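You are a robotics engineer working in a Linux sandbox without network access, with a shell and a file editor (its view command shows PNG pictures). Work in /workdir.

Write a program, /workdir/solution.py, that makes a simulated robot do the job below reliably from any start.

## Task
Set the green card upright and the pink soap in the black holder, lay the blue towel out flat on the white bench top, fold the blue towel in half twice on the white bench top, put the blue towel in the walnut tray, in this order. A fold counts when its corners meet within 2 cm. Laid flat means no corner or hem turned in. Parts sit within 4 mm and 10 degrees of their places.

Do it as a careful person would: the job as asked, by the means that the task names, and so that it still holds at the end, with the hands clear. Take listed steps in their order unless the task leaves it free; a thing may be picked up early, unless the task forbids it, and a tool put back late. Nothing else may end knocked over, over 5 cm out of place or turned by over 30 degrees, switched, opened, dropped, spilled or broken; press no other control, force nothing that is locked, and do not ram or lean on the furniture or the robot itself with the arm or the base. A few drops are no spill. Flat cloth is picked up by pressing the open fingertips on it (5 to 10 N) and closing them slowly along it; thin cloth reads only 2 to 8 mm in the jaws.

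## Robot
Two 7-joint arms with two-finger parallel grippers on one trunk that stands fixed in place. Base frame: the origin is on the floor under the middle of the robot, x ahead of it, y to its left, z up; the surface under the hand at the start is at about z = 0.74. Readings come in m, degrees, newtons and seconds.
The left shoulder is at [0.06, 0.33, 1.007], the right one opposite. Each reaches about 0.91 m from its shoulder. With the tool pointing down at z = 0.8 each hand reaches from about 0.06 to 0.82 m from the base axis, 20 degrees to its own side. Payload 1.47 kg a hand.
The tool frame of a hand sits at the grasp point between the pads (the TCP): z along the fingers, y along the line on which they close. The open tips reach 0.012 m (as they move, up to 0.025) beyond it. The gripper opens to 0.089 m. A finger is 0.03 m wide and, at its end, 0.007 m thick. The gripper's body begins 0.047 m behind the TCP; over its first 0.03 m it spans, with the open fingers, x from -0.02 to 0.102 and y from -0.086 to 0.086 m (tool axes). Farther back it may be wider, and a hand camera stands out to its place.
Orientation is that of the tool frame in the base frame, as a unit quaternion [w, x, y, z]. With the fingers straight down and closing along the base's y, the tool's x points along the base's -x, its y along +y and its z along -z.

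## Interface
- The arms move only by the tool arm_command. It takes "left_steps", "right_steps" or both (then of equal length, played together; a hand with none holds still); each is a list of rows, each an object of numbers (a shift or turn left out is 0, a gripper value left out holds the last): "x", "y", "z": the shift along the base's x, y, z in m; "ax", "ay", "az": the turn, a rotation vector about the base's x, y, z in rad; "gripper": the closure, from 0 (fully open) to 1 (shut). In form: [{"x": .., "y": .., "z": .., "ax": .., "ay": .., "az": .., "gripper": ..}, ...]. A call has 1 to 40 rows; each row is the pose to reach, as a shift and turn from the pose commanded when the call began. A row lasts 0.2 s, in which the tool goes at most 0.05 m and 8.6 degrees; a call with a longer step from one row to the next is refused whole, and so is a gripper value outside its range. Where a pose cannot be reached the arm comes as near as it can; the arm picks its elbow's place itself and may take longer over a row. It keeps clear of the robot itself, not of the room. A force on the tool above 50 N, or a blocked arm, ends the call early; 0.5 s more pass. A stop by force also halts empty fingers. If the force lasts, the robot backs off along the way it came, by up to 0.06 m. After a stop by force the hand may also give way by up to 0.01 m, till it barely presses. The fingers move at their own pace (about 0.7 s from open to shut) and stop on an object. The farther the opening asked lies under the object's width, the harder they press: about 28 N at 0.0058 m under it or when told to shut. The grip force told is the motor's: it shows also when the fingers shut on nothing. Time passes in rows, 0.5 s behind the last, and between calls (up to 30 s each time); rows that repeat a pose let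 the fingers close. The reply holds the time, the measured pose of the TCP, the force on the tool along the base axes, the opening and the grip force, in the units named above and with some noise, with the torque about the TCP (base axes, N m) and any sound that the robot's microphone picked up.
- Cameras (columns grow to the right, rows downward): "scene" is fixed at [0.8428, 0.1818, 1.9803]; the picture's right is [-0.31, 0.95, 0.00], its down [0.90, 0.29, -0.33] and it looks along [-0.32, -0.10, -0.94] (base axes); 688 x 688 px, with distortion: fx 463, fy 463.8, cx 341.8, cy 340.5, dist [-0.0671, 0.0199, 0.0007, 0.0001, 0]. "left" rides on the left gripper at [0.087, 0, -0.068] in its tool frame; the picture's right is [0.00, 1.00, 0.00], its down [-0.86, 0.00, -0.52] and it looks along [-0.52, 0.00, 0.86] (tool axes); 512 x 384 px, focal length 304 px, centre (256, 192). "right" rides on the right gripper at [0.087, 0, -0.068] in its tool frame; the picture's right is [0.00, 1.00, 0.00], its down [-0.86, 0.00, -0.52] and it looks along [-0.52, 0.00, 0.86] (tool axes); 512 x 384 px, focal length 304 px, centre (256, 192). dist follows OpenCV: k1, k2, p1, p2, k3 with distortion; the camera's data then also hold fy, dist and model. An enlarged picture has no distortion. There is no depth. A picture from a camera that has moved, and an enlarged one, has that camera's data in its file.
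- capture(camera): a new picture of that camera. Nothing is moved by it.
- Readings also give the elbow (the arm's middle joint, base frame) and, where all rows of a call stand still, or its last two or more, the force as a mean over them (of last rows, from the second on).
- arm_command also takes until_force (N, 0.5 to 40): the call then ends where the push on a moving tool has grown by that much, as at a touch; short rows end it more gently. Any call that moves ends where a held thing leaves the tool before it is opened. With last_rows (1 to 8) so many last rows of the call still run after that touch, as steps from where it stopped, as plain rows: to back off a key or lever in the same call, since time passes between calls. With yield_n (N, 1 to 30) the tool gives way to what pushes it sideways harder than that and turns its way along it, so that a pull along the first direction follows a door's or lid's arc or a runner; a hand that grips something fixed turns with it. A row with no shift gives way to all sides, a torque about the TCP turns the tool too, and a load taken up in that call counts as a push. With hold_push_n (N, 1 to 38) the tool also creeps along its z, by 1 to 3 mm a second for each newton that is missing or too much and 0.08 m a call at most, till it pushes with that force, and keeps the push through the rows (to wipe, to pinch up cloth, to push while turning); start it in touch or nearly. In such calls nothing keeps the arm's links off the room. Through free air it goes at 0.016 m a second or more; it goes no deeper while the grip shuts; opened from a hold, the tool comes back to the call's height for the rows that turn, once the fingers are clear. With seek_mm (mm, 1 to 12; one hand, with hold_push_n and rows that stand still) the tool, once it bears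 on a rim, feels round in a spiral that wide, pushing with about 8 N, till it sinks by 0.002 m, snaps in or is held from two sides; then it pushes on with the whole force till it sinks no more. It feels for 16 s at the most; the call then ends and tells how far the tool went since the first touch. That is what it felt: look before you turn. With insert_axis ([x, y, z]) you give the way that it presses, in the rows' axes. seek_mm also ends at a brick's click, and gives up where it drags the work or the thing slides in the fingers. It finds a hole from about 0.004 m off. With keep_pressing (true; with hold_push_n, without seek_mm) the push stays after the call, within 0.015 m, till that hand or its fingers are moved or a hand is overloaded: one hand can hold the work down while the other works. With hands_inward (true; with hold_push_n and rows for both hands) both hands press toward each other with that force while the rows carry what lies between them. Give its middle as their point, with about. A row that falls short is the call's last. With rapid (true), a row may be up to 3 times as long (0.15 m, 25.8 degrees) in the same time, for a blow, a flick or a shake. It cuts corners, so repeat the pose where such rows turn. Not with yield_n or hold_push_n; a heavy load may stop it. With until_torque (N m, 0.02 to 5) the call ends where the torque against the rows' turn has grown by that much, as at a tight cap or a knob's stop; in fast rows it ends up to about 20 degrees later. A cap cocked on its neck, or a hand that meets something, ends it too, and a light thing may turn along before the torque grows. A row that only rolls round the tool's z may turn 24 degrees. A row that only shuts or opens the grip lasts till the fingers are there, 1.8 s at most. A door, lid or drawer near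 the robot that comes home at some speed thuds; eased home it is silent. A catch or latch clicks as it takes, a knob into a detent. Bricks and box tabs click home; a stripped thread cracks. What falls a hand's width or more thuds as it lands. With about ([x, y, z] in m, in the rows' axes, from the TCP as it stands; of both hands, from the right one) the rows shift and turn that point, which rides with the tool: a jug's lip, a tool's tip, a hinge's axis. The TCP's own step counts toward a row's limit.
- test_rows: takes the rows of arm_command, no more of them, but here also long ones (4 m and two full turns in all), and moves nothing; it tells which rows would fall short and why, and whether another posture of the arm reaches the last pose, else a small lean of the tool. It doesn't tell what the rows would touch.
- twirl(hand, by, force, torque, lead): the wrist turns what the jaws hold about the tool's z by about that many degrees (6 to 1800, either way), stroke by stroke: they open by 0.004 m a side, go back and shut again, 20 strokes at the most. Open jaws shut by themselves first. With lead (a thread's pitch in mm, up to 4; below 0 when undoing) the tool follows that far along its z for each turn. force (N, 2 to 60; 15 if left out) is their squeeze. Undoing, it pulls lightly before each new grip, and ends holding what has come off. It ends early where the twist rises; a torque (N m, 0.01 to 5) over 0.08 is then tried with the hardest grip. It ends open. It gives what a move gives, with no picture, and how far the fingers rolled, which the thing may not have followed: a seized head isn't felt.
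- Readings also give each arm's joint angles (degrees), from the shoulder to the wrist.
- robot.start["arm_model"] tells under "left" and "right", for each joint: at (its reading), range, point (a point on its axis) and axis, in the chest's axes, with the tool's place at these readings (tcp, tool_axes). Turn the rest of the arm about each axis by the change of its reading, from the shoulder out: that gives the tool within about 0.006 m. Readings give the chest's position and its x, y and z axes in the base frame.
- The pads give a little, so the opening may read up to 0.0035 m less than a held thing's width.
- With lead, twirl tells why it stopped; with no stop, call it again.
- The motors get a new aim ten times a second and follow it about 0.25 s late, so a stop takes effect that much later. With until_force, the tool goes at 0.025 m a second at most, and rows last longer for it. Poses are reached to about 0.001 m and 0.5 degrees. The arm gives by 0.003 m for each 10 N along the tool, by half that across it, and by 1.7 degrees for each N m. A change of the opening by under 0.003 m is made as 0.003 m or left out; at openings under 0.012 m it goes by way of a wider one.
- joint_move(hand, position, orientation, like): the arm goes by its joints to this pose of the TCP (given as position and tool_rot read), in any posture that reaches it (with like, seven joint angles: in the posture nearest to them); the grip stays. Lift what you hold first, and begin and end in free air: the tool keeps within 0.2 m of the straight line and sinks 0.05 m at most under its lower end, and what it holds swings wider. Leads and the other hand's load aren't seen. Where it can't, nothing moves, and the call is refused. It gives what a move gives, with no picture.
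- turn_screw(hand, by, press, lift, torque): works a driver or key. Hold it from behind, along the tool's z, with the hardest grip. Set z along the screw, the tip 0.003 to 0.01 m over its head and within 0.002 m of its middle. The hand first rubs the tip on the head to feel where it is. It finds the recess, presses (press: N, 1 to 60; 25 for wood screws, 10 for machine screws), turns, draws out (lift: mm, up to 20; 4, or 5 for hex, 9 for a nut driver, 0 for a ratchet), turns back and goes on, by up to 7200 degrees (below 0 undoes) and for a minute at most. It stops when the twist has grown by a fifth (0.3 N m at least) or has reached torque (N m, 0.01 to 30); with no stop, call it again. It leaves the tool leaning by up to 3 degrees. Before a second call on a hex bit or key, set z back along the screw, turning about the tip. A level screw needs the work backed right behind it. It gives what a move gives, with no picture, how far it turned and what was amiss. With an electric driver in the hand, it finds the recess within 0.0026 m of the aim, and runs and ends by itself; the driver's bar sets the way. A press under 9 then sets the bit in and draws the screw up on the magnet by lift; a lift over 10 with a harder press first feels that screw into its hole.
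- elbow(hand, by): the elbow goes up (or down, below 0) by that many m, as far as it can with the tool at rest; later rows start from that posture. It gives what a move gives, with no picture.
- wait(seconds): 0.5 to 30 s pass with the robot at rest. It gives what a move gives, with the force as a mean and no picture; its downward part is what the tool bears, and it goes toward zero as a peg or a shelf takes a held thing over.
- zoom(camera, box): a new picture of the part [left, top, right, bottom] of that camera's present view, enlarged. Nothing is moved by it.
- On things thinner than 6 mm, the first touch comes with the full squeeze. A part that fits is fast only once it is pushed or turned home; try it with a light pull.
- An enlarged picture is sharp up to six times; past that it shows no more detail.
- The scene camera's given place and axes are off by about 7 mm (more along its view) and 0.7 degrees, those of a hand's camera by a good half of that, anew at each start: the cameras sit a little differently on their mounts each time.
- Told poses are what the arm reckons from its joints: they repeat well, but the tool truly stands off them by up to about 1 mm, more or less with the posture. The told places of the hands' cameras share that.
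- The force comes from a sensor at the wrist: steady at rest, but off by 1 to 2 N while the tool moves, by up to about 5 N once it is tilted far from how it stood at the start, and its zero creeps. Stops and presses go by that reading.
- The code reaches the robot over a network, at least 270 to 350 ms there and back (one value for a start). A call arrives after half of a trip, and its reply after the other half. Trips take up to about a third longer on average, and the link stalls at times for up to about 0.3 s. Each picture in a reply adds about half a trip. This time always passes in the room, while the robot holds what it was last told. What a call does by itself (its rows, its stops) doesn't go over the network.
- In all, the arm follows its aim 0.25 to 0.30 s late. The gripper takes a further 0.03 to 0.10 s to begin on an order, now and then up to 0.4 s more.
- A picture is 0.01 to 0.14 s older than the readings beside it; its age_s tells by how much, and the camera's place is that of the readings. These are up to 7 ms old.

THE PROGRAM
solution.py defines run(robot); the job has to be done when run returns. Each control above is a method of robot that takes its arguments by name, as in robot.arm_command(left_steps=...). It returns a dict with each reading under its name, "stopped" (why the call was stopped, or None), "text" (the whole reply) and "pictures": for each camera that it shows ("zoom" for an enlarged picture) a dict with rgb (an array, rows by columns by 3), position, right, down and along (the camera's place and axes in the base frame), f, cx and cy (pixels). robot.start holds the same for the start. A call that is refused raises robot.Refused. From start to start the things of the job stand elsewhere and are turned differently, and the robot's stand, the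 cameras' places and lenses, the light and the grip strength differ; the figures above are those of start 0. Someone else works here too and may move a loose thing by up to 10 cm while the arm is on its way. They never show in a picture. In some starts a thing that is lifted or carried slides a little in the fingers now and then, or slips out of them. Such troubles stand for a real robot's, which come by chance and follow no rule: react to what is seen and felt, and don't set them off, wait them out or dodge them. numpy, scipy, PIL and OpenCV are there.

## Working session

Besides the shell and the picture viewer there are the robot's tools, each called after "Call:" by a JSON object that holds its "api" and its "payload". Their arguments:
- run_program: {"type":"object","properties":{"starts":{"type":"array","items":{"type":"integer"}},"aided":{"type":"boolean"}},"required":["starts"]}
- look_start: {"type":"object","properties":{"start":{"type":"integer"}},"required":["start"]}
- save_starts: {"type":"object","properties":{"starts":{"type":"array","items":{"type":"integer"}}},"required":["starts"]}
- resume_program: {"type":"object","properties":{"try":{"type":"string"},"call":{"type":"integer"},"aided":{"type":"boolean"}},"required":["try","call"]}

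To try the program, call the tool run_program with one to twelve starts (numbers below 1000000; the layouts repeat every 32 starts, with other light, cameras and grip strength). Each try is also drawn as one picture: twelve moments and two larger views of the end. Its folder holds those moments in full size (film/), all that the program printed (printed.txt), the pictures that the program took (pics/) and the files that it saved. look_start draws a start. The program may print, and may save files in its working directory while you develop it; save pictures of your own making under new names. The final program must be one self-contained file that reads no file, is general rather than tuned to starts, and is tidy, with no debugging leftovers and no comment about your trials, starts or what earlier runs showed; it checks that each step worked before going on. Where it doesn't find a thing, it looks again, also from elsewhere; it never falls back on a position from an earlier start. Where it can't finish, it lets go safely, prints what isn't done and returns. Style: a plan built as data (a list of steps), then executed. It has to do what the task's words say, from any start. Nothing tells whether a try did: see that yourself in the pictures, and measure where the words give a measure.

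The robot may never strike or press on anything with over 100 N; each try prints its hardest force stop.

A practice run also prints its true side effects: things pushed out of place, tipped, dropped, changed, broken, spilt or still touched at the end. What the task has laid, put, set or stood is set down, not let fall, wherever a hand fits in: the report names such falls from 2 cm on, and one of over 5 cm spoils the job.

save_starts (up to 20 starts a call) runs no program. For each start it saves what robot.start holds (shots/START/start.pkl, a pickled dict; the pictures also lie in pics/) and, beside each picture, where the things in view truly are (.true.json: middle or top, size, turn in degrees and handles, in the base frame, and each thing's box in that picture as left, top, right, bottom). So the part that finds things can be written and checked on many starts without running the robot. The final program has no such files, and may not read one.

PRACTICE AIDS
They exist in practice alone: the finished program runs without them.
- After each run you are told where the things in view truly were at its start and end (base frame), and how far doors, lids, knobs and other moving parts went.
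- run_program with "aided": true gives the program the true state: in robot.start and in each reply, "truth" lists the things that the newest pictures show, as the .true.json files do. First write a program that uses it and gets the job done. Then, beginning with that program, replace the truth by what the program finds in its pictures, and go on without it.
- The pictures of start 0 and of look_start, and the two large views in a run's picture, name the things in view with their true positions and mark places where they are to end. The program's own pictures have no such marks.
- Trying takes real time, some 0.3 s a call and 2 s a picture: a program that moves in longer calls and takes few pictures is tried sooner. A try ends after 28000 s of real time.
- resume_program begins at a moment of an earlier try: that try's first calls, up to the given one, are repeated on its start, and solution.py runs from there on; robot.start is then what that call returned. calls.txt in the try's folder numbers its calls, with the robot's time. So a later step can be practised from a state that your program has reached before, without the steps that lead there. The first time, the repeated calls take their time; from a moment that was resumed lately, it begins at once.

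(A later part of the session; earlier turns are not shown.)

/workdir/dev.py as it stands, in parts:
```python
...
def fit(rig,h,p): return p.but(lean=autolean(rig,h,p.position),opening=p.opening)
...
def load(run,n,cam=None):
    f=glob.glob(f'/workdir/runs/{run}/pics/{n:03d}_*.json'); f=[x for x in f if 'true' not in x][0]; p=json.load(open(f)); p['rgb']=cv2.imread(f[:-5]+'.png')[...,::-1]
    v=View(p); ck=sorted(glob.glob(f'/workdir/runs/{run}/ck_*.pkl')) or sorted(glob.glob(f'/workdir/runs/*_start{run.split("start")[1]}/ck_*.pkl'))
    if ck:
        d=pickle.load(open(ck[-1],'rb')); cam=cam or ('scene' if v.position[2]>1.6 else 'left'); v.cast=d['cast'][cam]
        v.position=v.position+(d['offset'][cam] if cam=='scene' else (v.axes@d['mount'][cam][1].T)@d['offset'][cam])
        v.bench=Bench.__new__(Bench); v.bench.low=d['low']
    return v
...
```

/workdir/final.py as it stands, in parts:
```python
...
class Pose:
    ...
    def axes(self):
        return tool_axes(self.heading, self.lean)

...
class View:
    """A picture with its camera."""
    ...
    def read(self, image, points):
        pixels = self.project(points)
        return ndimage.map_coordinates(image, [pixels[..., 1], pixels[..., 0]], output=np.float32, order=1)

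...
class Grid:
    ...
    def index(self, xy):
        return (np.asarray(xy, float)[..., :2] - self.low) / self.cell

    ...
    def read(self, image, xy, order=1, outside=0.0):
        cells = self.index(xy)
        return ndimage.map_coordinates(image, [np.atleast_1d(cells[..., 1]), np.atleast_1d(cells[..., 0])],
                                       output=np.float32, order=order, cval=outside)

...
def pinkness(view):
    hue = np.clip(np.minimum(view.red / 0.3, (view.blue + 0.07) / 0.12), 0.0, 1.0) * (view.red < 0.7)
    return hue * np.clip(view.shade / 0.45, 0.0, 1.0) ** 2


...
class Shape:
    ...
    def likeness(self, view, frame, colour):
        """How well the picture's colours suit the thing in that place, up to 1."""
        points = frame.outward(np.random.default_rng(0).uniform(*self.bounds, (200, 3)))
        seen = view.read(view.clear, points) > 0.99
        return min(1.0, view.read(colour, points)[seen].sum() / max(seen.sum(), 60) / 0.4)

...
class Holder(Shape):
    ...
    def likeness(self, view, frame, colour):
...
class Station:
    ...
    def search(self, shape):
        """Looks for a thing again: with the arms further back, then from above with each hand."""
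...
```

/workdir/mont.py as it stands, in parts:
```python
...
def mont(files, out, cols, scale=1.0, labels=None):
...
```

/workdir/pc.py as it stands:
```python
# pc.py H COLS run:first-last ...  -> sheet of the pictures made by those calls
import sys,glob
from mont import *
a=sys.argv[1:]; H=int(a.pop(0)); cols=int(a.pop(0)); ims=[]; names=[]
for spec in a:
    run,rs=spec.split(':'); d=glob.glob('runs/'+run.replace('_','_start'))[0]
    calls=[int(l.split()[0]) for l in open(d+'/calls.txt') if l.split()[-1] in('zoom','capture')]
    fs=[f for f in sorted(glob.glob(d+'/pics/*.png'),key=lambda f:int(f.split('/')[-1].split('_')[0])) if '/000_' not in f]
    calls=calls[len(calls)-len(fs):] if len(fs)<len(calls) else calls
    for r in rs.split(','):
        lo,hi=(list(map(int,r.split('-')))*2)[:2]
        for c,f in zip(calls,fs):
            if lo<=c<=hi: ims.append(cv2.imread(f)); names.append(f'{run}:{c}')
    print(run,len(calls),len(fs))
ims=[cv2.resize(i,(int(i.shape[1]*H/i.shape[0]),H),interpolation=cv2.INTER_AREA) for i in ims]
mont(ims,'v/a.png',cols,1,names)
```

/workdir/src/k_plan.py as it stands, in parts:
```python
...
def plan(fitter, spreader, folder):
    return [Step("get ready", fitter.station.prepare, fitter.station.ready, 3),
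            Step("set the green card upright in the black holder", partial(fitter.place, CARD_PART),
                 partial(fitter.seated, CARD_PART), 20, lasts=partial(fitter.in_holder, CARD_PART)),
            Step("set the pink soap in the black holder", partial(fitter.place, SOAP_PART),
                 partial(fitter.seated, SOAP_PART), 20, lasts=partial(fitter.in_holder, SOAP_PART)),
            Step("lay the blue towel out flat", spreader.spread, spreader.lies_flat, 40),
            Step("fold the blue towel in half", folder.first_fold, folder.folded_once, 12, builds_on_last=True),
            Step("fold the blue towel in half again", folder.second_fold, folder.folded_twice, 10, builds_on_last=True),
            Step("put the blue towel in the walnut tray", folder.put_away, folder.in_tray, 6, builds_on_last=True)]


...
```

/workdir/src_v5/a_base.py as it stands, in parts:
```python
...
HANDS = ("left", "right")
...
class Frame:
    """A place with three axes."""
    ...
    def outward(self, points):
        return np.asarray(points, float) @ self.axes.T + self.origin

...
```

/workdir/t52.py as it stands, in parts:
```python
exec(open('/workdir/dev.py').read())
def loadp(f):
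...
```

```bash
cd /workdir && cat > t64.py <<'EOF'
exec(open('/workdir/dev.py').read())
run='140_start186'
d=pickle.load(open(sorted(glob.glob(f'runs/{run}/ck_*.pkl'))[-1],'rb')); print(d['cast'],d['offset'],d['low'])
calls=[int(l.split()[0]) for l in open(f'runs/{run}/calls.txt') if l.split()[-1] in('zoom','capture')]
fs=[f for f in sorted(glob.glob(f'runs/{run}/pics/*.png'),key=lambda f:int(f.split('/')[-1].split('_')[0])) if '/000_' not in f]
class B(Bench):
    def __init__(s): s.low=d['low']
ims=[]
for c in (59,60):
    f=fs[calls.index(c)]; p=json.load(open(f[:-4]+'.json')); p['rgb']=cv2.imread(f)[...,::-1]; v=View(p)
    for cam in HANDS:
        v=View(p); v.cast=d['cast'][cam]; v.position=v.position+(v.axes@d['mount'][cam][1].T)@d['offset'][cam]
        col=pinkness(v); last=Frame(*d['things']['pink soap'])
        fr,sh=SOAP.fit(v,last,col); print(c,cam,'share',sh,'like',SOAP.likeness(v,fr,col),fr.origin, 'red',v.read(v.red,fr.outward([(0,0.014,0.019),(0,0.04,0),(0.05,0,0)])),'blue',v.read(v.blue,fr.outward([(0,0.014,0.019),(0,0.04,0),(0.05,0,0)])))
        ims.append(cv2.cvtColor((col*255).astype(np.uint8),cv2.COLOR_GRAY2BGR))
for c in calls[:6]:
    ims.append(cv2.resize(cv2.imread(fs[calls.index(c)]),ims[0].shape[1::-1]))
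from mont import mont
mont([cv2.resize(i,(400,300)) for i in ims],'v/a.png',5,1,[str(i) for i in range(len(ims))])
EOF
python3 t64.py; grep -n "class Chain" -A75 src/a_base.py
```

```text
{'scene': array([1.0056, 1.    , 0.9326]), 'right': array([1.044 , 1.    , 0.9286]), 'left': array([1.0909, 1.    , 0.9144])} {'scene': array([ 0.0041, -0.0273,  0.    ]), 'right': array([-0.0041, -0.0017, -0.0039]), 'left': array([-0.0035,  0.0022,  0.0033])} [ 0.1791 -0.6923]
59 left share 1.0 like 1.0 [0.3579 0.2114 0.74  ] red [ 0.2771 -0.0396 -0.0355] blue [ 0.0846  0.0012 -0.0104]
59 right share 0.2923076923076923 like 1.0 [0.3559 0.2159 0.74  ] red [0.3229 0.0077 0.009 ] blue [ 0.0659 -0.0105 -0.0271]
60 left share 1.0 like 1.0 [0.358  0.2113 0.74  ] red [ 0.274  -0.0426 -0.0379] blue [ 0.0801  0.0013 -0.0103]
60 right share 0.3076923076923077 like 1.0 [0.3558 0.216  0.74  ] red [0.3215 0.0054 0.0136] blue [ 0.0662 -0.0116 -0.0221]
106:class Chain:
107-    """Kinematics of one arm."""
108-
109-    def __init__(self, model, chest, chest_axes):
110-        frame = np.array(chest_axes, float).T
111-        self.zero = np.radians(model["at"])
112-        self.limits = np.radians(model["range"])
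113-        self.points = np.array(model["point"]) @ frame.T + chest
114-        self.axes = np.array([unit(frame @ a) for a in model["axis"]])
115-        self.tcp = frame @ model["tcp"] + chest
116-        self.tool = Rotation.from_matrix(frame @ np.array(model["tool_axes"]).T).as_matrix()
117-        self.shoulder = self.points[0]
118-        self.spin = np.sign(self.axes[0][2])
119-
120-    def forward(self, q):
121-        rot, shift = np.eye(3), np.zeros(3)
122-        points, axes = np.empty((7, 3)), np.empty((7, 3))
123-        for i in range(7):
124-            points[i], axes[i] = rot @ self.points[i] + shift, rot @ self.axes[i]
125-            step = turn(axes[i] * (q[i] - self.zero[i]))
126-            rot, shift = step @ rot, step @ (shift - points[i]) + points[i]
127-        return rot @ self.tcp + shift, rot @ self.tool, points, axes
128-
129-    def azimuth(self, position):
130-        return angle_of(np.asarray(position)[:2] - self.shoulder[:2])
131-
132-    def overreach(self, tips, leans):
133-        """By how much fingertips at a place are too far for the arm, or too near, with each of these leans of the fingers."""
134-        leans = np.radians(leans)
135-        size = np.linalg.norm(leans, axis=-1, keepdims=True)
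136-        offset = tips - self.shoulder
137-        along = np.concatenate([leans * np.sinc(size / np.pi), -np.cos(size)], -1) @ offset
138-        wrist = np.hypot(along - 0.272, np.sqrt(offset @ offset - along ** 2) - 0.076)
139-        return np.abs(wrist - np.clip(wrist, 0.165, 0.625))
140-
141-    def solve(self, position, axes, seed=None):
142-        """Elbow-up joint angles for a pose, or None."""
143-        if seed is None:
144-            azimuth = self.azimuth(position)
145-            roll = self.spin * wrap(azimuth - angle_of(axes[:, 0]))
146-            seed = np.radians([self.spin * azimuth, 20.0, 0.0, 100.0, 0.0, 80.0, roll])
147-        q = np.array(seed, float)
148-        for _ in range(40):
149-            tcp, tool, points, joint_axes = self.forward(q)
150-            error = np.r_[position - tcp, 0.3 * cv2.Rodrigues(axes @ tool.T)[0].ravel(), -0.02 * q[2]]
151-            if np.linalg.norm(error[:6]) < 3e-4 and abs(q[2]) < 0.02:
152-                return q
153-            jacobian = np.vstack([np.cross(joint_axes, tcp - points).T, 0.3 * joint_axes.T, 0.02 * np.eye(7)[2]])
154-            step = np.linalg.solve(jacobian.T @ jacobian + 1e-5 * np.eye(7), jacobian.T @ error)
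155-            q = np.clip(q + step * min(1.0, 0.4 / np.abs(step).max()), self.limits[:, 0] + 0.05, self.limits[:, 1] - 0.05)
156-            q[3] = max(q[3], math.radians(32.0))
157-        return None
```

View /workdir/v/a.png

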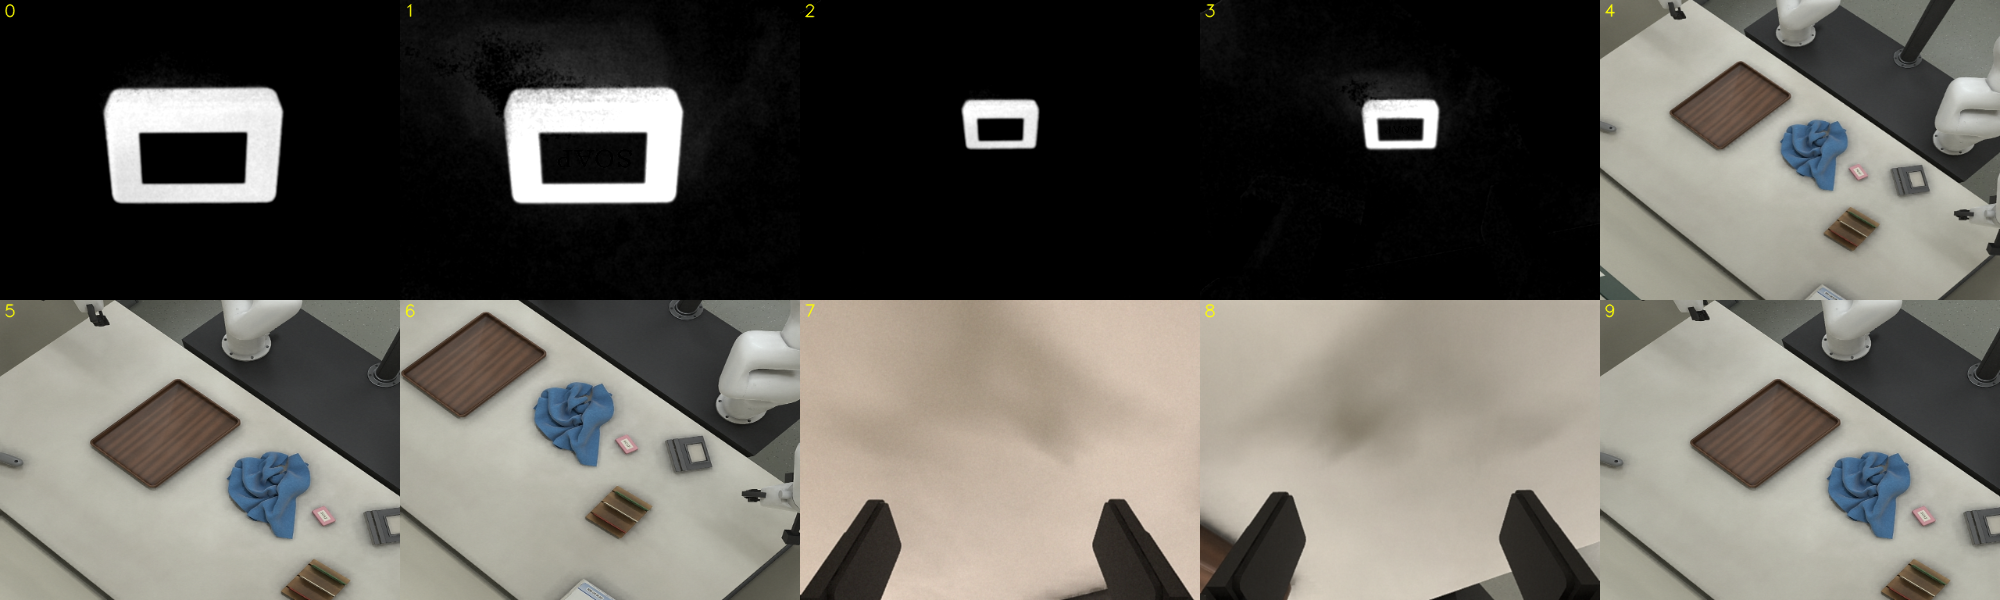

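```bash
cd /workdir && grep -h "true up" runs/13[6-9]_*/log.txt runs/14*/log.txt | awk '{printf "%.1f ", $3}' | tr ' ' '\n' | sort -n | tr '\n' ' '; echo; grep -l "true up" runs/1[0-4]*_start*/log.txt | while read f; do n=$(grep -c "true up" $f); if [ $n -gt 1 ]; then echo $f $(grep "true up" $f | awk '{printf "%.1f ", $3}'); fi; done | head -20; sed -n 183,211p src/d_shape.py; sed -n '/STEP 1/,/STEP 2/p' runs/140_start186/log.txt | cut -c1-200; grep -n "elbow" src/*.py | cut -c1-160; grep -c "cannot rise" runs/1[2-4]*/log.txt | grep -v ":0"
```

```text
-8.6 -5.3 -4.9 -4.9 -4.6 -4.4 -4.0 -3.6 -3.2 -3.1 -3.0 -3.0 -2.6 -2.4 -2.3 -2.2 -1.9 -1.8 -1.8 -1.7 -1.7 -1.6 -1.5 -1.5 -1.4 -1.2 -1.2 -1.2 -1.1 -1.1 -1.1 -1.0 -1.0 -0.9 -0.8 -0.7 -0.7 -0.6 -0.6 -0.5 -0.4 -0.4 -0.3 -0.2 -0.2 -0.1 -0.1 -0.1 -0.0 0.1 0.1 0.3 0.3 0.4 0.4 0.5 0.7 0.8 1.0 1.1 1.1 1.1 1.3 1.4 2.3 2.7 
runs/132_start19/log.txt -0.8 -0.8
runs/132_start29/log.txt -0.0 -0.8
runs/133_start29/log.txt -0.3 -0.6
runs/136_start83/log.txt 0.5 -4.9
runs/136_start93/log.txt -2.6 0.7
runs/137_start90/log.txt -3.0 1.4
runs/137_start93/log.txt -1.8 0.3
runs/139_start189/log.txt -0.7 1.1
runs/140_start179/log.txt -0.3 -1.8
runs/140_start186/log.txt -1.5 -8.6
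        if len(points) < 330:
            return 0.0
        pale = self.in_recess(points) & self.in_recess(points + (eye - points) * 0.006 / (eye[2] - self.RECESS[2]))
        dark = np.any([ray_hits(eye, points, box) for box in self.boxes], 0) & ~pale
        return min(1.0, np.corrcoef(dark, view.read(colour, frame.outward(points)))[0, 1] / 0.78) ** 3

    def guesses(self, view, colour, z, bench):
        grid = Grid(bench.low - 0.05, bench.high + 0.05, 0.003)
        laid, seen = grid.from_above(view, z + 0.018, np.where(view.clear, colour, np.float32(0.5)))
        laid = np.where(seen & (bench.margin(grid.places(seen | True)) > 0).reshape(grid.shape), laid, 0.2)
        square = np.dstack(np.meshgrid(*[np.arange(-23, 24) * grid.cell] * 2))
        peaks = []
        for yaw in range(0, 360, 10):
            template = self.pattern(square @ turn(UP * math.radians(yaw))[:2, :2])
            match = cv2.matchTemplate(laid.astype(np.float32), template, cv2.TM_CCOEFF)
            match *= np.maximum(cv2.matchTemplate(laid.astype(np.float32), template, cv2.TM_CCOEFF_NORMED), 0)
            _, score, _, cell = cv2.minMaxLoc(match)
            peaks.append((score, yaw, cell))
        return [Frame.level(at_height(grid.place(np.add(cell, 23)), z), yaw) for _, yaw, cell in sorted(peaks)[-4:]]


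HOLDER = Holder("black holder", [[(-0.052, -0.046, 0.0), (0.052, 0.046, 0.016)],
                                 [(-0.052, 0.0184, 0.0), (0.052, 0.046, 0.03)],
                                 [(-0.033, -0.041, 0.016), (0.033, 0.005, 0.022)]], darkness, period=360, enough=0.3)
CARD = Shape("green card", [[(-0.045, -0.001, 0.0), (0.045, 0.001, 0.07)]], greenness)
SLOTTED_CARD = Shape("green card", [[(-0.045, -0.001, 0.014), (0.045, 0.001, 0.07)]], greenness)
SUNK_SOAP = Shape("pink soap", [[(-0.0275, -0.0175, 0.002), (0.0275, 0.0175, 0.019)]], pinkness, rounding=0.003)
SOAP = Shape("pink soap", [[(-0.0275, -0.0175, 0.0), (0.0275, 0.0175, 0.019)]], pinkness, rounding=0.003)
TRAY = Shape("walnut tray", [[(-0.155, -0.1125, 0.0), (0.155, 0.1125, 0.024)]], brownness, enough=0.3)
[20 rt17] CK 13 STEP 1 set the green card upright in the 
true up -1.4652020987578893 [-0.5583 -0.0499 -0.0004]
in hand 1.0 [ 0.9024  0.6249 63.9378] [ 0.3428 -0.0362  0.1087]
  load green card 0.5 lean [0. 0.] left
in hand 1.0 [ 1.8808  0.6344 63.8914] [ 0.1227 -0.026   0.0406]
   err(tool axes) held [ 1.195   0.6276 -0.9083] holder [ 0.1903 -0.4991  0.0035]
lowered 3.5 [ 0.4009 -0.2301  2.0863] [-0.3  0.4  0.3] stopped in row 14 (l
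lowered 3.5 [ 0.8266  0.5674 -2.0909] [-0.1  0.2 -0.1] None
lowered 3.5 [1.2994 1.0878 1.834 ] [ 0.1 -0.3 -0.1] stopped in row 11 (l
  survey {'card': [296, 324], 'lder': [272, 344], 'soap': [353, 216], 'tray': [422, -248]}
seated green card 1.0 [ 1.0343 -0.7091  0.8407] 1.4966751441490447 -0.1835988510366633
[87 rt66] CK 46 STEP 2 set the pink soap in the black hol
src/b_rig.py:124:                elbow, wrist = chain.forward(joints)[2][[3, 5]]
src/b_rig.py:125:                balls[-1] = np.vstack([balls[-1], np.insert(np.linspace(elbow, wrist, 8), 3, 0.06, axis=1)])
src/b_rig.py:222:    def raise_elbows(self, hands):
src/b_rig.py:225:                self.call("elbow", hand=hand, by=0.3)
src/b_rig.py:228:        """Goes to a pose by the joints, ending with the elbow up."""
src/h_cloth.py:299:                self.rig.raise_elbows(self.holding)
src/h_cloth.py:342:        self.rig.raise_elbows(self.holding)
runs/136_start72/log.txt:10
runs/139_start189/log.txt:1
runs/140_start190/log.txt:481
```

```bash
cd /workdir && for s in 185 188 161; do tail -8 runs/140_start$s/log.txt | cut -c1-170; done; python3 pc.py 420 3 140_185:194-199 140_188:244-249 140_161:216-221; sed -n 1,122p src/e_outline.py
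```

```text
  sides [137.7 216.7 147.5 213.5] filled 1.071 yaw 10 [ 0.561 -0.321]
[400 rt581] TRUE layers [[0, 0], [-6, -3], [2, -1], [1, -11]] z [8, 14, 19, 25] # [0, 3, 2, 1] SPREAD 11.4 open 0.26 top 0.784
  plain True
[400 rt582] look 194 area 0.25 open 0.26 | 0.4 #1 d132 | 2.9 #3 d251 | 3.6 #3 d209 | 3.8 #0 d8
  layers 196 right est [[1, 12], [1, 12], [0, 13]] 12.8 | true [[-6, -3], [2, -1], [1, -11]] SPREAD 11.4 top err [-1, -1]
  close 198 right none
  GAP 12.8 TRUE 11.4 kept base err [-7, -7] top err [-1, -1] outer err [0, 1] [[-6, -3], [2, -1], [1, -11]]
[414 rt588] END []
  sides [135.1 212.3 146.  215.6] filled 1.088 yaw -4 [ 0.514 -0.177]
[534 rt700] TRUE layers [[0, 0], [6, -1], [6, 6], [5, -7]] z [8, 14, 24, 30] # [3, 0, 1, 2] SPREAD 13.0 open 0.26 top 0.779
  plain True
[534 rt702] look 244 area 0.25 open 0.26 | 0.0 #2 d128 | 3.0 #1 d8 | 3.8 #3 d213 | 4.4 #3 d246
  layers 246 right est [[2, 7], [-1, 14], [-1, 14]] 14.2 | true [[6, -1], [6, 6], [6, -7]] SPREAD 13.0 top err [-1, -2]
  close 248 right none
  GAP 14.2 TRUE 13.0 kept base err [-3, -1] top err [-1, -2] outer err [0, -1] [[6, -1], [6, 6], [6, -7]]
[550 rt709] END []
  sides [156.4 218.6 153.5 197.9] filled 1.077 yaw -26 [ 0.488 -0.335]
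[426 rt548] TRUE layers [[0, 0], [3, 0], [9, 21], [10, 6]] z [8, 13, 25, 31] # [1, 2, 3, 0] SPREAD 22.7 open 0.27 top 0.784
  plain True
[426 rt549] look 216 area 0.27 open 0.27 | 0.2 #1 d247 | 1.8 #1 d139 | 4.8 #1 d194 | 5.4 #1 d217
  layers 218 right est [[-1, 13], [-2, 15], [-4, 16]] 16.0 | true [[3, 0], [9, 21], [10, 6]] SPREAD 22.7 top err [-2, -1]
  close 220 right none
  GAP 16.0 TRUE 22.7 kept base err [4, 5] top err [-2, -1] outer err [-3, 0] [[3, 0], [9, 21], [10, 6]]
[442 rt557] END []
140_185 83 83
140_188 100 100
140_161 93 93


# ---------------------------------------------------------------- the towel's silhouette

LENGTH, WIDTH = 0.44, 0.295


class Corner:
    """A corner of a silhouette, with the straight edges that leave it."""

    def __init__(self, tip, edges, lengths=(0.1, 0.1), blunt=0.0):
        self.tip, self.edges = np.array(tip, float), np.array(edges, float)
        self.lengths, self.blunt, self.covered = np.array(lengths), blunt, 0.0
        self.inward = unit(self.edges.sum(0))
        self.angle = math.degrees(math.acos(np.clip(self.edges[0] @ self.edges[1], -1.0, 1.0)))

    def moved(self, shift):
        return Corner(self.tip + shift, self.edges)

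    @property
    def doubt(self):
        """Near 0 for a free corner of the cloth itself; above 2 for what is more likely made by a fold."""
        return (((self.angle - 90) / 11) ** 2 + (max(self.blunt - 0.002, 0) / 0.002) ** 2
                + np.sum(np.maximum(0.045 - self.lengths, 0) / 0.012) + self.covered)


class Outline:
    """The silhouette of the blue cloth, seen from above."""

    STEP = 0.002

    def __init__(self, view, centre, half, z=TOP + 0.005):
        self.grid = grid = Grid(np.asarray(centre)[:2] - half, np.asarray(centre)[:2] + half, max(0.001, half / 280))
        blue, seen = grid.from_above(view, z, blueness(view))
        self.seen = seen & (grid.from_above(view, z, view.clear)[0] > 0)
        self.light = np.log(grid.from_above(view, z, view.colour[..., 2])[0] + 1.0)
        labels, count = ndimage.label(ndimage.binary_opening((cv2.GaussianBlur(blue, (0, 0), 0.7) > 0.5) & seen))
        sizes = np.bincount(labels.ravel(), minlength=2)[1:]
        self.mask = ndimage.binary_fill_holes(labels == np.argmax(sizes) + 1)
        self.area = self.mask.sum() * grid.cell ** 2
        self.points = grid.places(self.mask)[::7]
        self.border = self.trace() if self.area > 4e-4 else np.zeros((0, 2))

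    def trace(self):
        contour = max(cv2.findContours(self.mask.astype(np.uint8), cv2.RETR_EXTERNAL, cv2.CHAIN_APPROX_NONE)[0], key=len)
        line = self.grid.place(contour[::1 if cv2.contourArea(contour, True) > 0 else -1, 0])
        line = ndimage.gaussian_filter1d(line, 1.0, axis=0, mode="wrap")
        run = np.r_[0.0, np.cumsum(np.linalg.norm(np.diff(line, axis=0), axis=1))]
        return np.column_stack([np.interp(np.arange(0.0, run[-1], self.STEP), run, part) for part in line.T])

    @cached_property
    def known(self):
        """Which points of the border are the cloth's edge, and not that of something in front."""
        clear = ndimage.binary_erosion(self.seen, iterations=4).astype(np.float32)
        return self.grid.read(clear, self.border, order=0) > 0.5

    def edge(self, index, sense):
        """The straight stretch of border that leaves a point: a point on it, its direction and its length."""
        order = (index + sense * np.arange(2, min(250, len(self.border) // 2))) % len(self.border)
        points, count = self.border[order], 5
        while count < len(points) and self.known[order[count]]:
            chord = points[count] - points[0]
            if np.abs((points[:count] - points[0]) @ across(unit(chord))).max() > 0.0008 + 0.03 * np.linalg.norm(chord):
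                break
            count += 1
        near = points[:min(max(count - 2, 4), 22)]
        way = np.linalg.svd(near - near.mean(0))[2][0]
        return near.mean(0), way * np.sign(way @ (near[-1] - near[0])), (count + 1) * self.STEP

    def sheet(self, yaw):
        """The silhouette's four extreme corners, near left, near right, far right and far left as seen along `yaw`."""
        way = direction(yaw + wrap(cv2.minAreaRect(self.border.astype(np.float32))[2] - yaw, 90))
        tips = [self.border[np.argmax(self.border @ (x * way + y * across(way)))] for x, y in ((-1, 1), (-1, -1), (1, -1), (1, 1))]
        return [Corner(tip, (unit(tips[i - 3] - tip), unit(tips[i - 1] - tip))) for i, tip in enumerate(tips)]

    def steepness(self, blur):
        """By what share the brightness changes in a millimetre; it is high where one layer ends on another."""
        return ndimage.gaussian_gradient_magnitude(self.light, blur / self.grid.cell) * 0.001 / self.grid.cell

    @property
    def plain(self):
        """Whether no edge of a turned corner or a pleat runs across the top."""
        inner = ndimage.distance_transform_edt(self.mask) * self.grid.cell > 0.036
        return inner.any() and np.percentile(self.steepness(0.0012)[inner & self.seen], 99.5) < 0.03

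    def layers(self, inward):
        """At the open corner of a pile: the tip of the top layer, and the tips that stand out furthest."""
        reach = round(0.055 / self.grid.cell)
        cells = np.dstack(np.mgrid[-reach:reach + 1, -reach:reach + 1][::-1])
        depth = np.linalg.norm(cells, axis=2)
        wedge = ((cells @ inward >= 0.8 * depth) & (depth <= reach)).astype(np.float32)
        steep = self.steepness(0.0008)
        labels = ndimage.label(~self.mask | (steep > max(0.035, 4 * np.median(steep[self.mask]))), np.ones((3, 3)))[0]
        rough = ((labels > 0) & (np.bincount(labels.ravel())[labels] > 12)).astype(np.float32)
        smooth = self.grid.places(self.mask & (cv2.filter2D(rough, -1, wedge, borderType=cv2.BORDER_CONSTANT) < 3.5))
        if not len(smooth):
            raise Trouble("the top layer of the towel is not smooth")
        outer = [self.border[np.argmin(self.border @ direction(angle_of(inward) + swing))] for swing in (-25, 0, 25)]
        return smooth[np.argmin(smooth @ inward)], np.array(outer)

    @cached_property
    def corners(self):
        """The outward corners, the likeliest to be the cloth's own first."""
        if len(self.border) < 40:
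            return []
        before, after = self.border - np.roll(self.border, 5, 0), np.roll(self.border, -5, 0) - self.border
        bend = np.degrees(np.arctan2(before[:, 0] * after[:, 1] - before[:, 1] * after[:, 0], np.sum(before * after, 1)))
        inner = ndimage.binary_erosion(self.mask, iterations=round(0.006 / self.grid.cell))
        places, steep = self.grid.places(inner), self.steepness(0.0015)[inner]
        found = []
        for index in np.flatnonzero((bend > 40) & (bend == ndimage.maximum_filter1d(bend, 11, mode="wrap"))):
            if not self.known[(index + np.arange(-5, 6)) % len(bend)].all():
                continue
            (a, first, reach), (b, second, other_reach) = self.edge(index, 1), self.edge(index, -1)
            if abs(first @ second) > 0.87:
                continue
            tip = a + first * np.linalg.solve(np.column_stack([first, -second]), b - a)[0]
            corner = Corner(tip, (first, second), (reach, other_reach), np.linalg.norm(self.border - tip, axis=1).min())
            near = np.linalg.norm(places - tip, axis=1) < 0.048
            corner.covered = min(3.0, 30 * np.mean(steep[near] > 0.03)) if near.any() else 3.0
            found.append(corner)
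        return sorted(found, key=lambda corner: corner.doubt)
```

View /workdir/v/a.png

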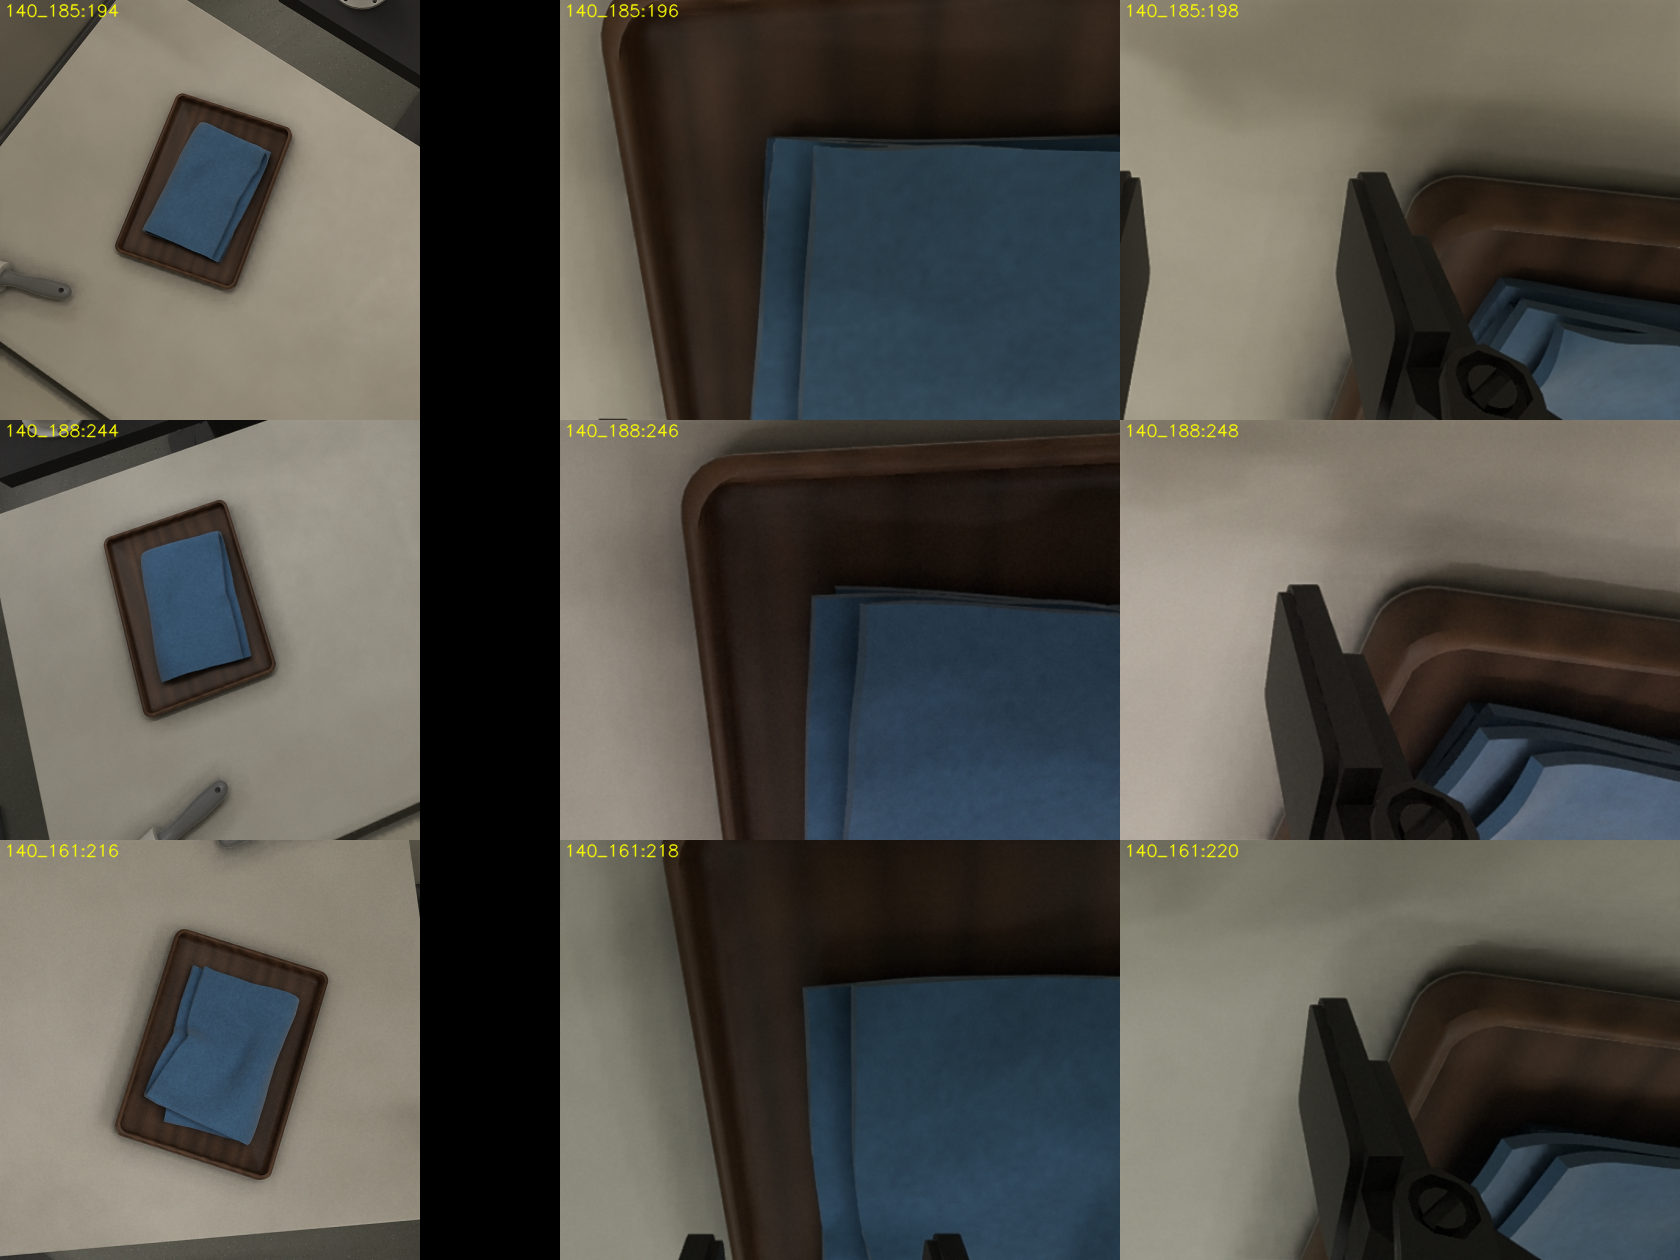

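```bash
cd /workdir && cat > t65.py <<'EOF'
import re,glob
for d in sorted(glob.glob('runs/13[6-9]_*')+glob.glob('runs/14*_*')):
    L=open(d+'/log.txt').read().splitlines()
    for a,b in zip(L,L[1:]):
        m=re.search(r'sides \[(.*?)\] filled ([\d.]+)',a); n=re.search(r'z \[(\d+), \d+, \d+, \d+\].*SPREAD ([\d.]+)',b)
        if m and n and float(m[1].split()[0])<180 and float(n[2])<24: print(d[5:],'tray' if int(n[1])>5 else 'bench',m[1],m[2],n[2])
EOF
python3 t65.py | sort -k2,2 -k8,8n | awk '{print}' | uniq | column -c 200
```

```text
bash: column: command not found
```

```bash
cd /workdir && python3 t65.py | sort -k2,2 -k8,8n | awk '!s[$1$2$8]++' | paste - - 
```

```text
136_start78 bench 134.3 197.7 145.5 213.4 1.076 13.2	136_start83 bench 136.5 202.2 141.8 222.1 1.043 14.0
136_start95 bench 139.6 211.3 149.8 216.8 1.091 14.0	138_start148 bench 137.9 207.3 138.1 215.7 1.080 14.0
140_start169 bench 135.9 210.1 139.9 215.2 1.087 14.1	139_start173 bench 136.7 209.5 137.8 212.7 1.128 14.3
139_start174 bench 138.  208.5 143.7 217.5 1.087 14.3	138_start131 bench 136.3 207.9 139.7 210.6 1.089 15.0
139_start176 bench 136.5 208.1 144.5 221.7 1.091 15.0	136_start70 bench 137.1 205.2 140.2 215.8 1.090 15.1
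136_start76 bench 143.9 207.9 147.7 216.9 1.088 15.3	139_start169 bench 145.  210.  149.  210.3 1.077 15.3
138_start143 bench 136.2 209.9 144.4 226.8 1.094 16.0	140_start185 bench 138.2 217.4 148.9 215.9 1.083 16.0
140_start188 bench 137.5 211.8 146.2 217.5 1.083 16.1	136_start66 bench 139.9 208.1 144.1 222.4 1.074 16.3
138_start129 bench 131.8 205.9 138.8 217.6 1.102 16.3	138_start146 bench 139.5 206.4 150.2 219.3 1.077 16.3
137_start66 bench 138.4 214.9 157.6 223.2 1.073 17.0	138_start151 bench 136.4 201.2 142.1 217.2 1.057 17.0
139_start171 bench 138.  211.  146.3 219.5 1.081 17.0	139_start162 bench 137.7 213.3 141.1 220.2 1.087 17.1
138_start132 bench 139.  200.3 146.9 221.6 1.071 17.5	140_start161 bench 149.8 213.1 150.1 215.6 1.063 17.5
137_start112 bench 137.8 202.2 147.6 213.4 1.068 18.0	140_start177 bench 140.1 209.4 149.3 216.6 1.066 18.0
140_start184 bench 137.9 210.5 151.1 219.2 1.081 18.0	138_start133 bench 138.2 212.  147.4 220.9 1.093 18.2
139_start160 bench 134.7 213.6 137.5 217.5 1.097 18.7	136_start71 bench 148.4 204.7 151.9 214.  1.074 19.0
138_start138 bench 139.5 209.7 146.2 219.4 1.073 19.1	138_start150 bench 136.7 203.2 144.3 219.  1.079 19.2
139_start168 bench 136.8 217.6 151.7 222.7 1.094 19.2	139_start189 bench 146.3 210.4 151.4 212.1 1.084 19.2
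136_start78 bench 138.8 209.4 149.6 211.1 1.092 19.6	140_start169 bench 136.9 215.2 153.9 210.5 1.110 19.6
136_start66 bench 138.  196.9 145.9 216.8 1.063 20.0	137_start113 bench 130.9 210.5 152.2 217.4 1.094 20.0
140_start169 bench 137.7 214.9 156.8 208.8 1.074 20.4	139_start172 bench 133.6 206.6 139.7 217.6 1.092 21.1
140_start165 bench 144.1 215.7 158.4 219.8 1.066 21.1	136_start91 bench 148.1 213.8 152.2 215.4 1.085 21.6
140_start177 bench 139.9 221.5 153.8 217.3 1.078 21.8	140_start184 bench 141.4 211.6 150.9 213.5 1.076 21.9
136_start83 bench 134.3 193.2 141.4 226.1 1.072 22.1	139_start166 bench 132.2 213.5 140.5 232.6 1.095 22.1
140_start165 bench 139.2 210.5 149.3 216.6 1.077 22.2	139_start167 bench 142.1 216.5 156.3 207.1 1.091 23.0
140_start187 bench 147.5 215.2 155.6 194.6 1.113 23.0	138_start131 tray 134.7 210.  140.1 208.3 1.091 9.0
139_start174 tray 141.  216.2 140.1 215.5 1.081 9.2	138_start143 tray 138.  210.7 140.  220.4 1.077 10.0
138_start148 tray 136.3 214.1 139.1 214.  1.077 10.0	136_start70 tray 135.7 211.2 137.9 198.3 1.078 10.2
136_start95 tray 136.7 215.  139.  215.8 1.091 10.4	138_start129 tray 132.9 206.6 142.1 211.9 1.094 11.2
139_start173 tray 129.2 209.5 143.2 216.3 1.113 11.3	140_start185 tray 137.7 216.7 147.5 213.5 1.071 11.4
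136_start78 tray 135.7 214.3 148.2 209.6 1.075 12.5	139_start176 tray 137.9 211.1 140.5 217.8 1.093 13.0
140_start188 tray 135.1 212.3 146.  215.6 1.088 13.0	137_start112 tray 135.6 210.5 138.8 214.4 1.080 13.6
136_start83 tray 136.9 214.4 140.4 213.5 1.071 14.0	138_start133 tray 138.5 219.7 140.8 214.2 1.078 14.4
139_start160 tray 136.1 211.  144.  214.6 1.091 14.4	138_start150 tray 134.8 199.5 145.8 223.  1.068 14.9
137_start66 tray 137.7 211.6 147.8 219.7 1.077 15.5	139_start162 tray 137.4 214.3 137.5 219.  1.081 15.8
138_start146 tray 136.7 214.4 144.7 216.1 1.093 16.2	136_start76 tray 144.9 211.2 145.8 207.1 1.077 17.0
139_start172 tray 135.5 210.7 136.  216.6 1.089 17.0	138_start132 tray 135.4 207.1 144.7 221.1 1.090 17.1
137_start91 tray 136.5 209.8 152.1 217.6 1.068 18.0	138_start151 tray 136.2 203.4 143.3 214.9 1.068 19.0
139_start171 tray 137.3 210.3 151.3 216.4 1.101 19.7	139_start166 tray 132.1 210.4 138.9 233.1 1.097 21.1
140_start161 tray 156.4 218.6 153.5 197.9 1.077 22.7	139_start169 tray 150.5 215.4 155.3 196.2 1.096 23.9
```

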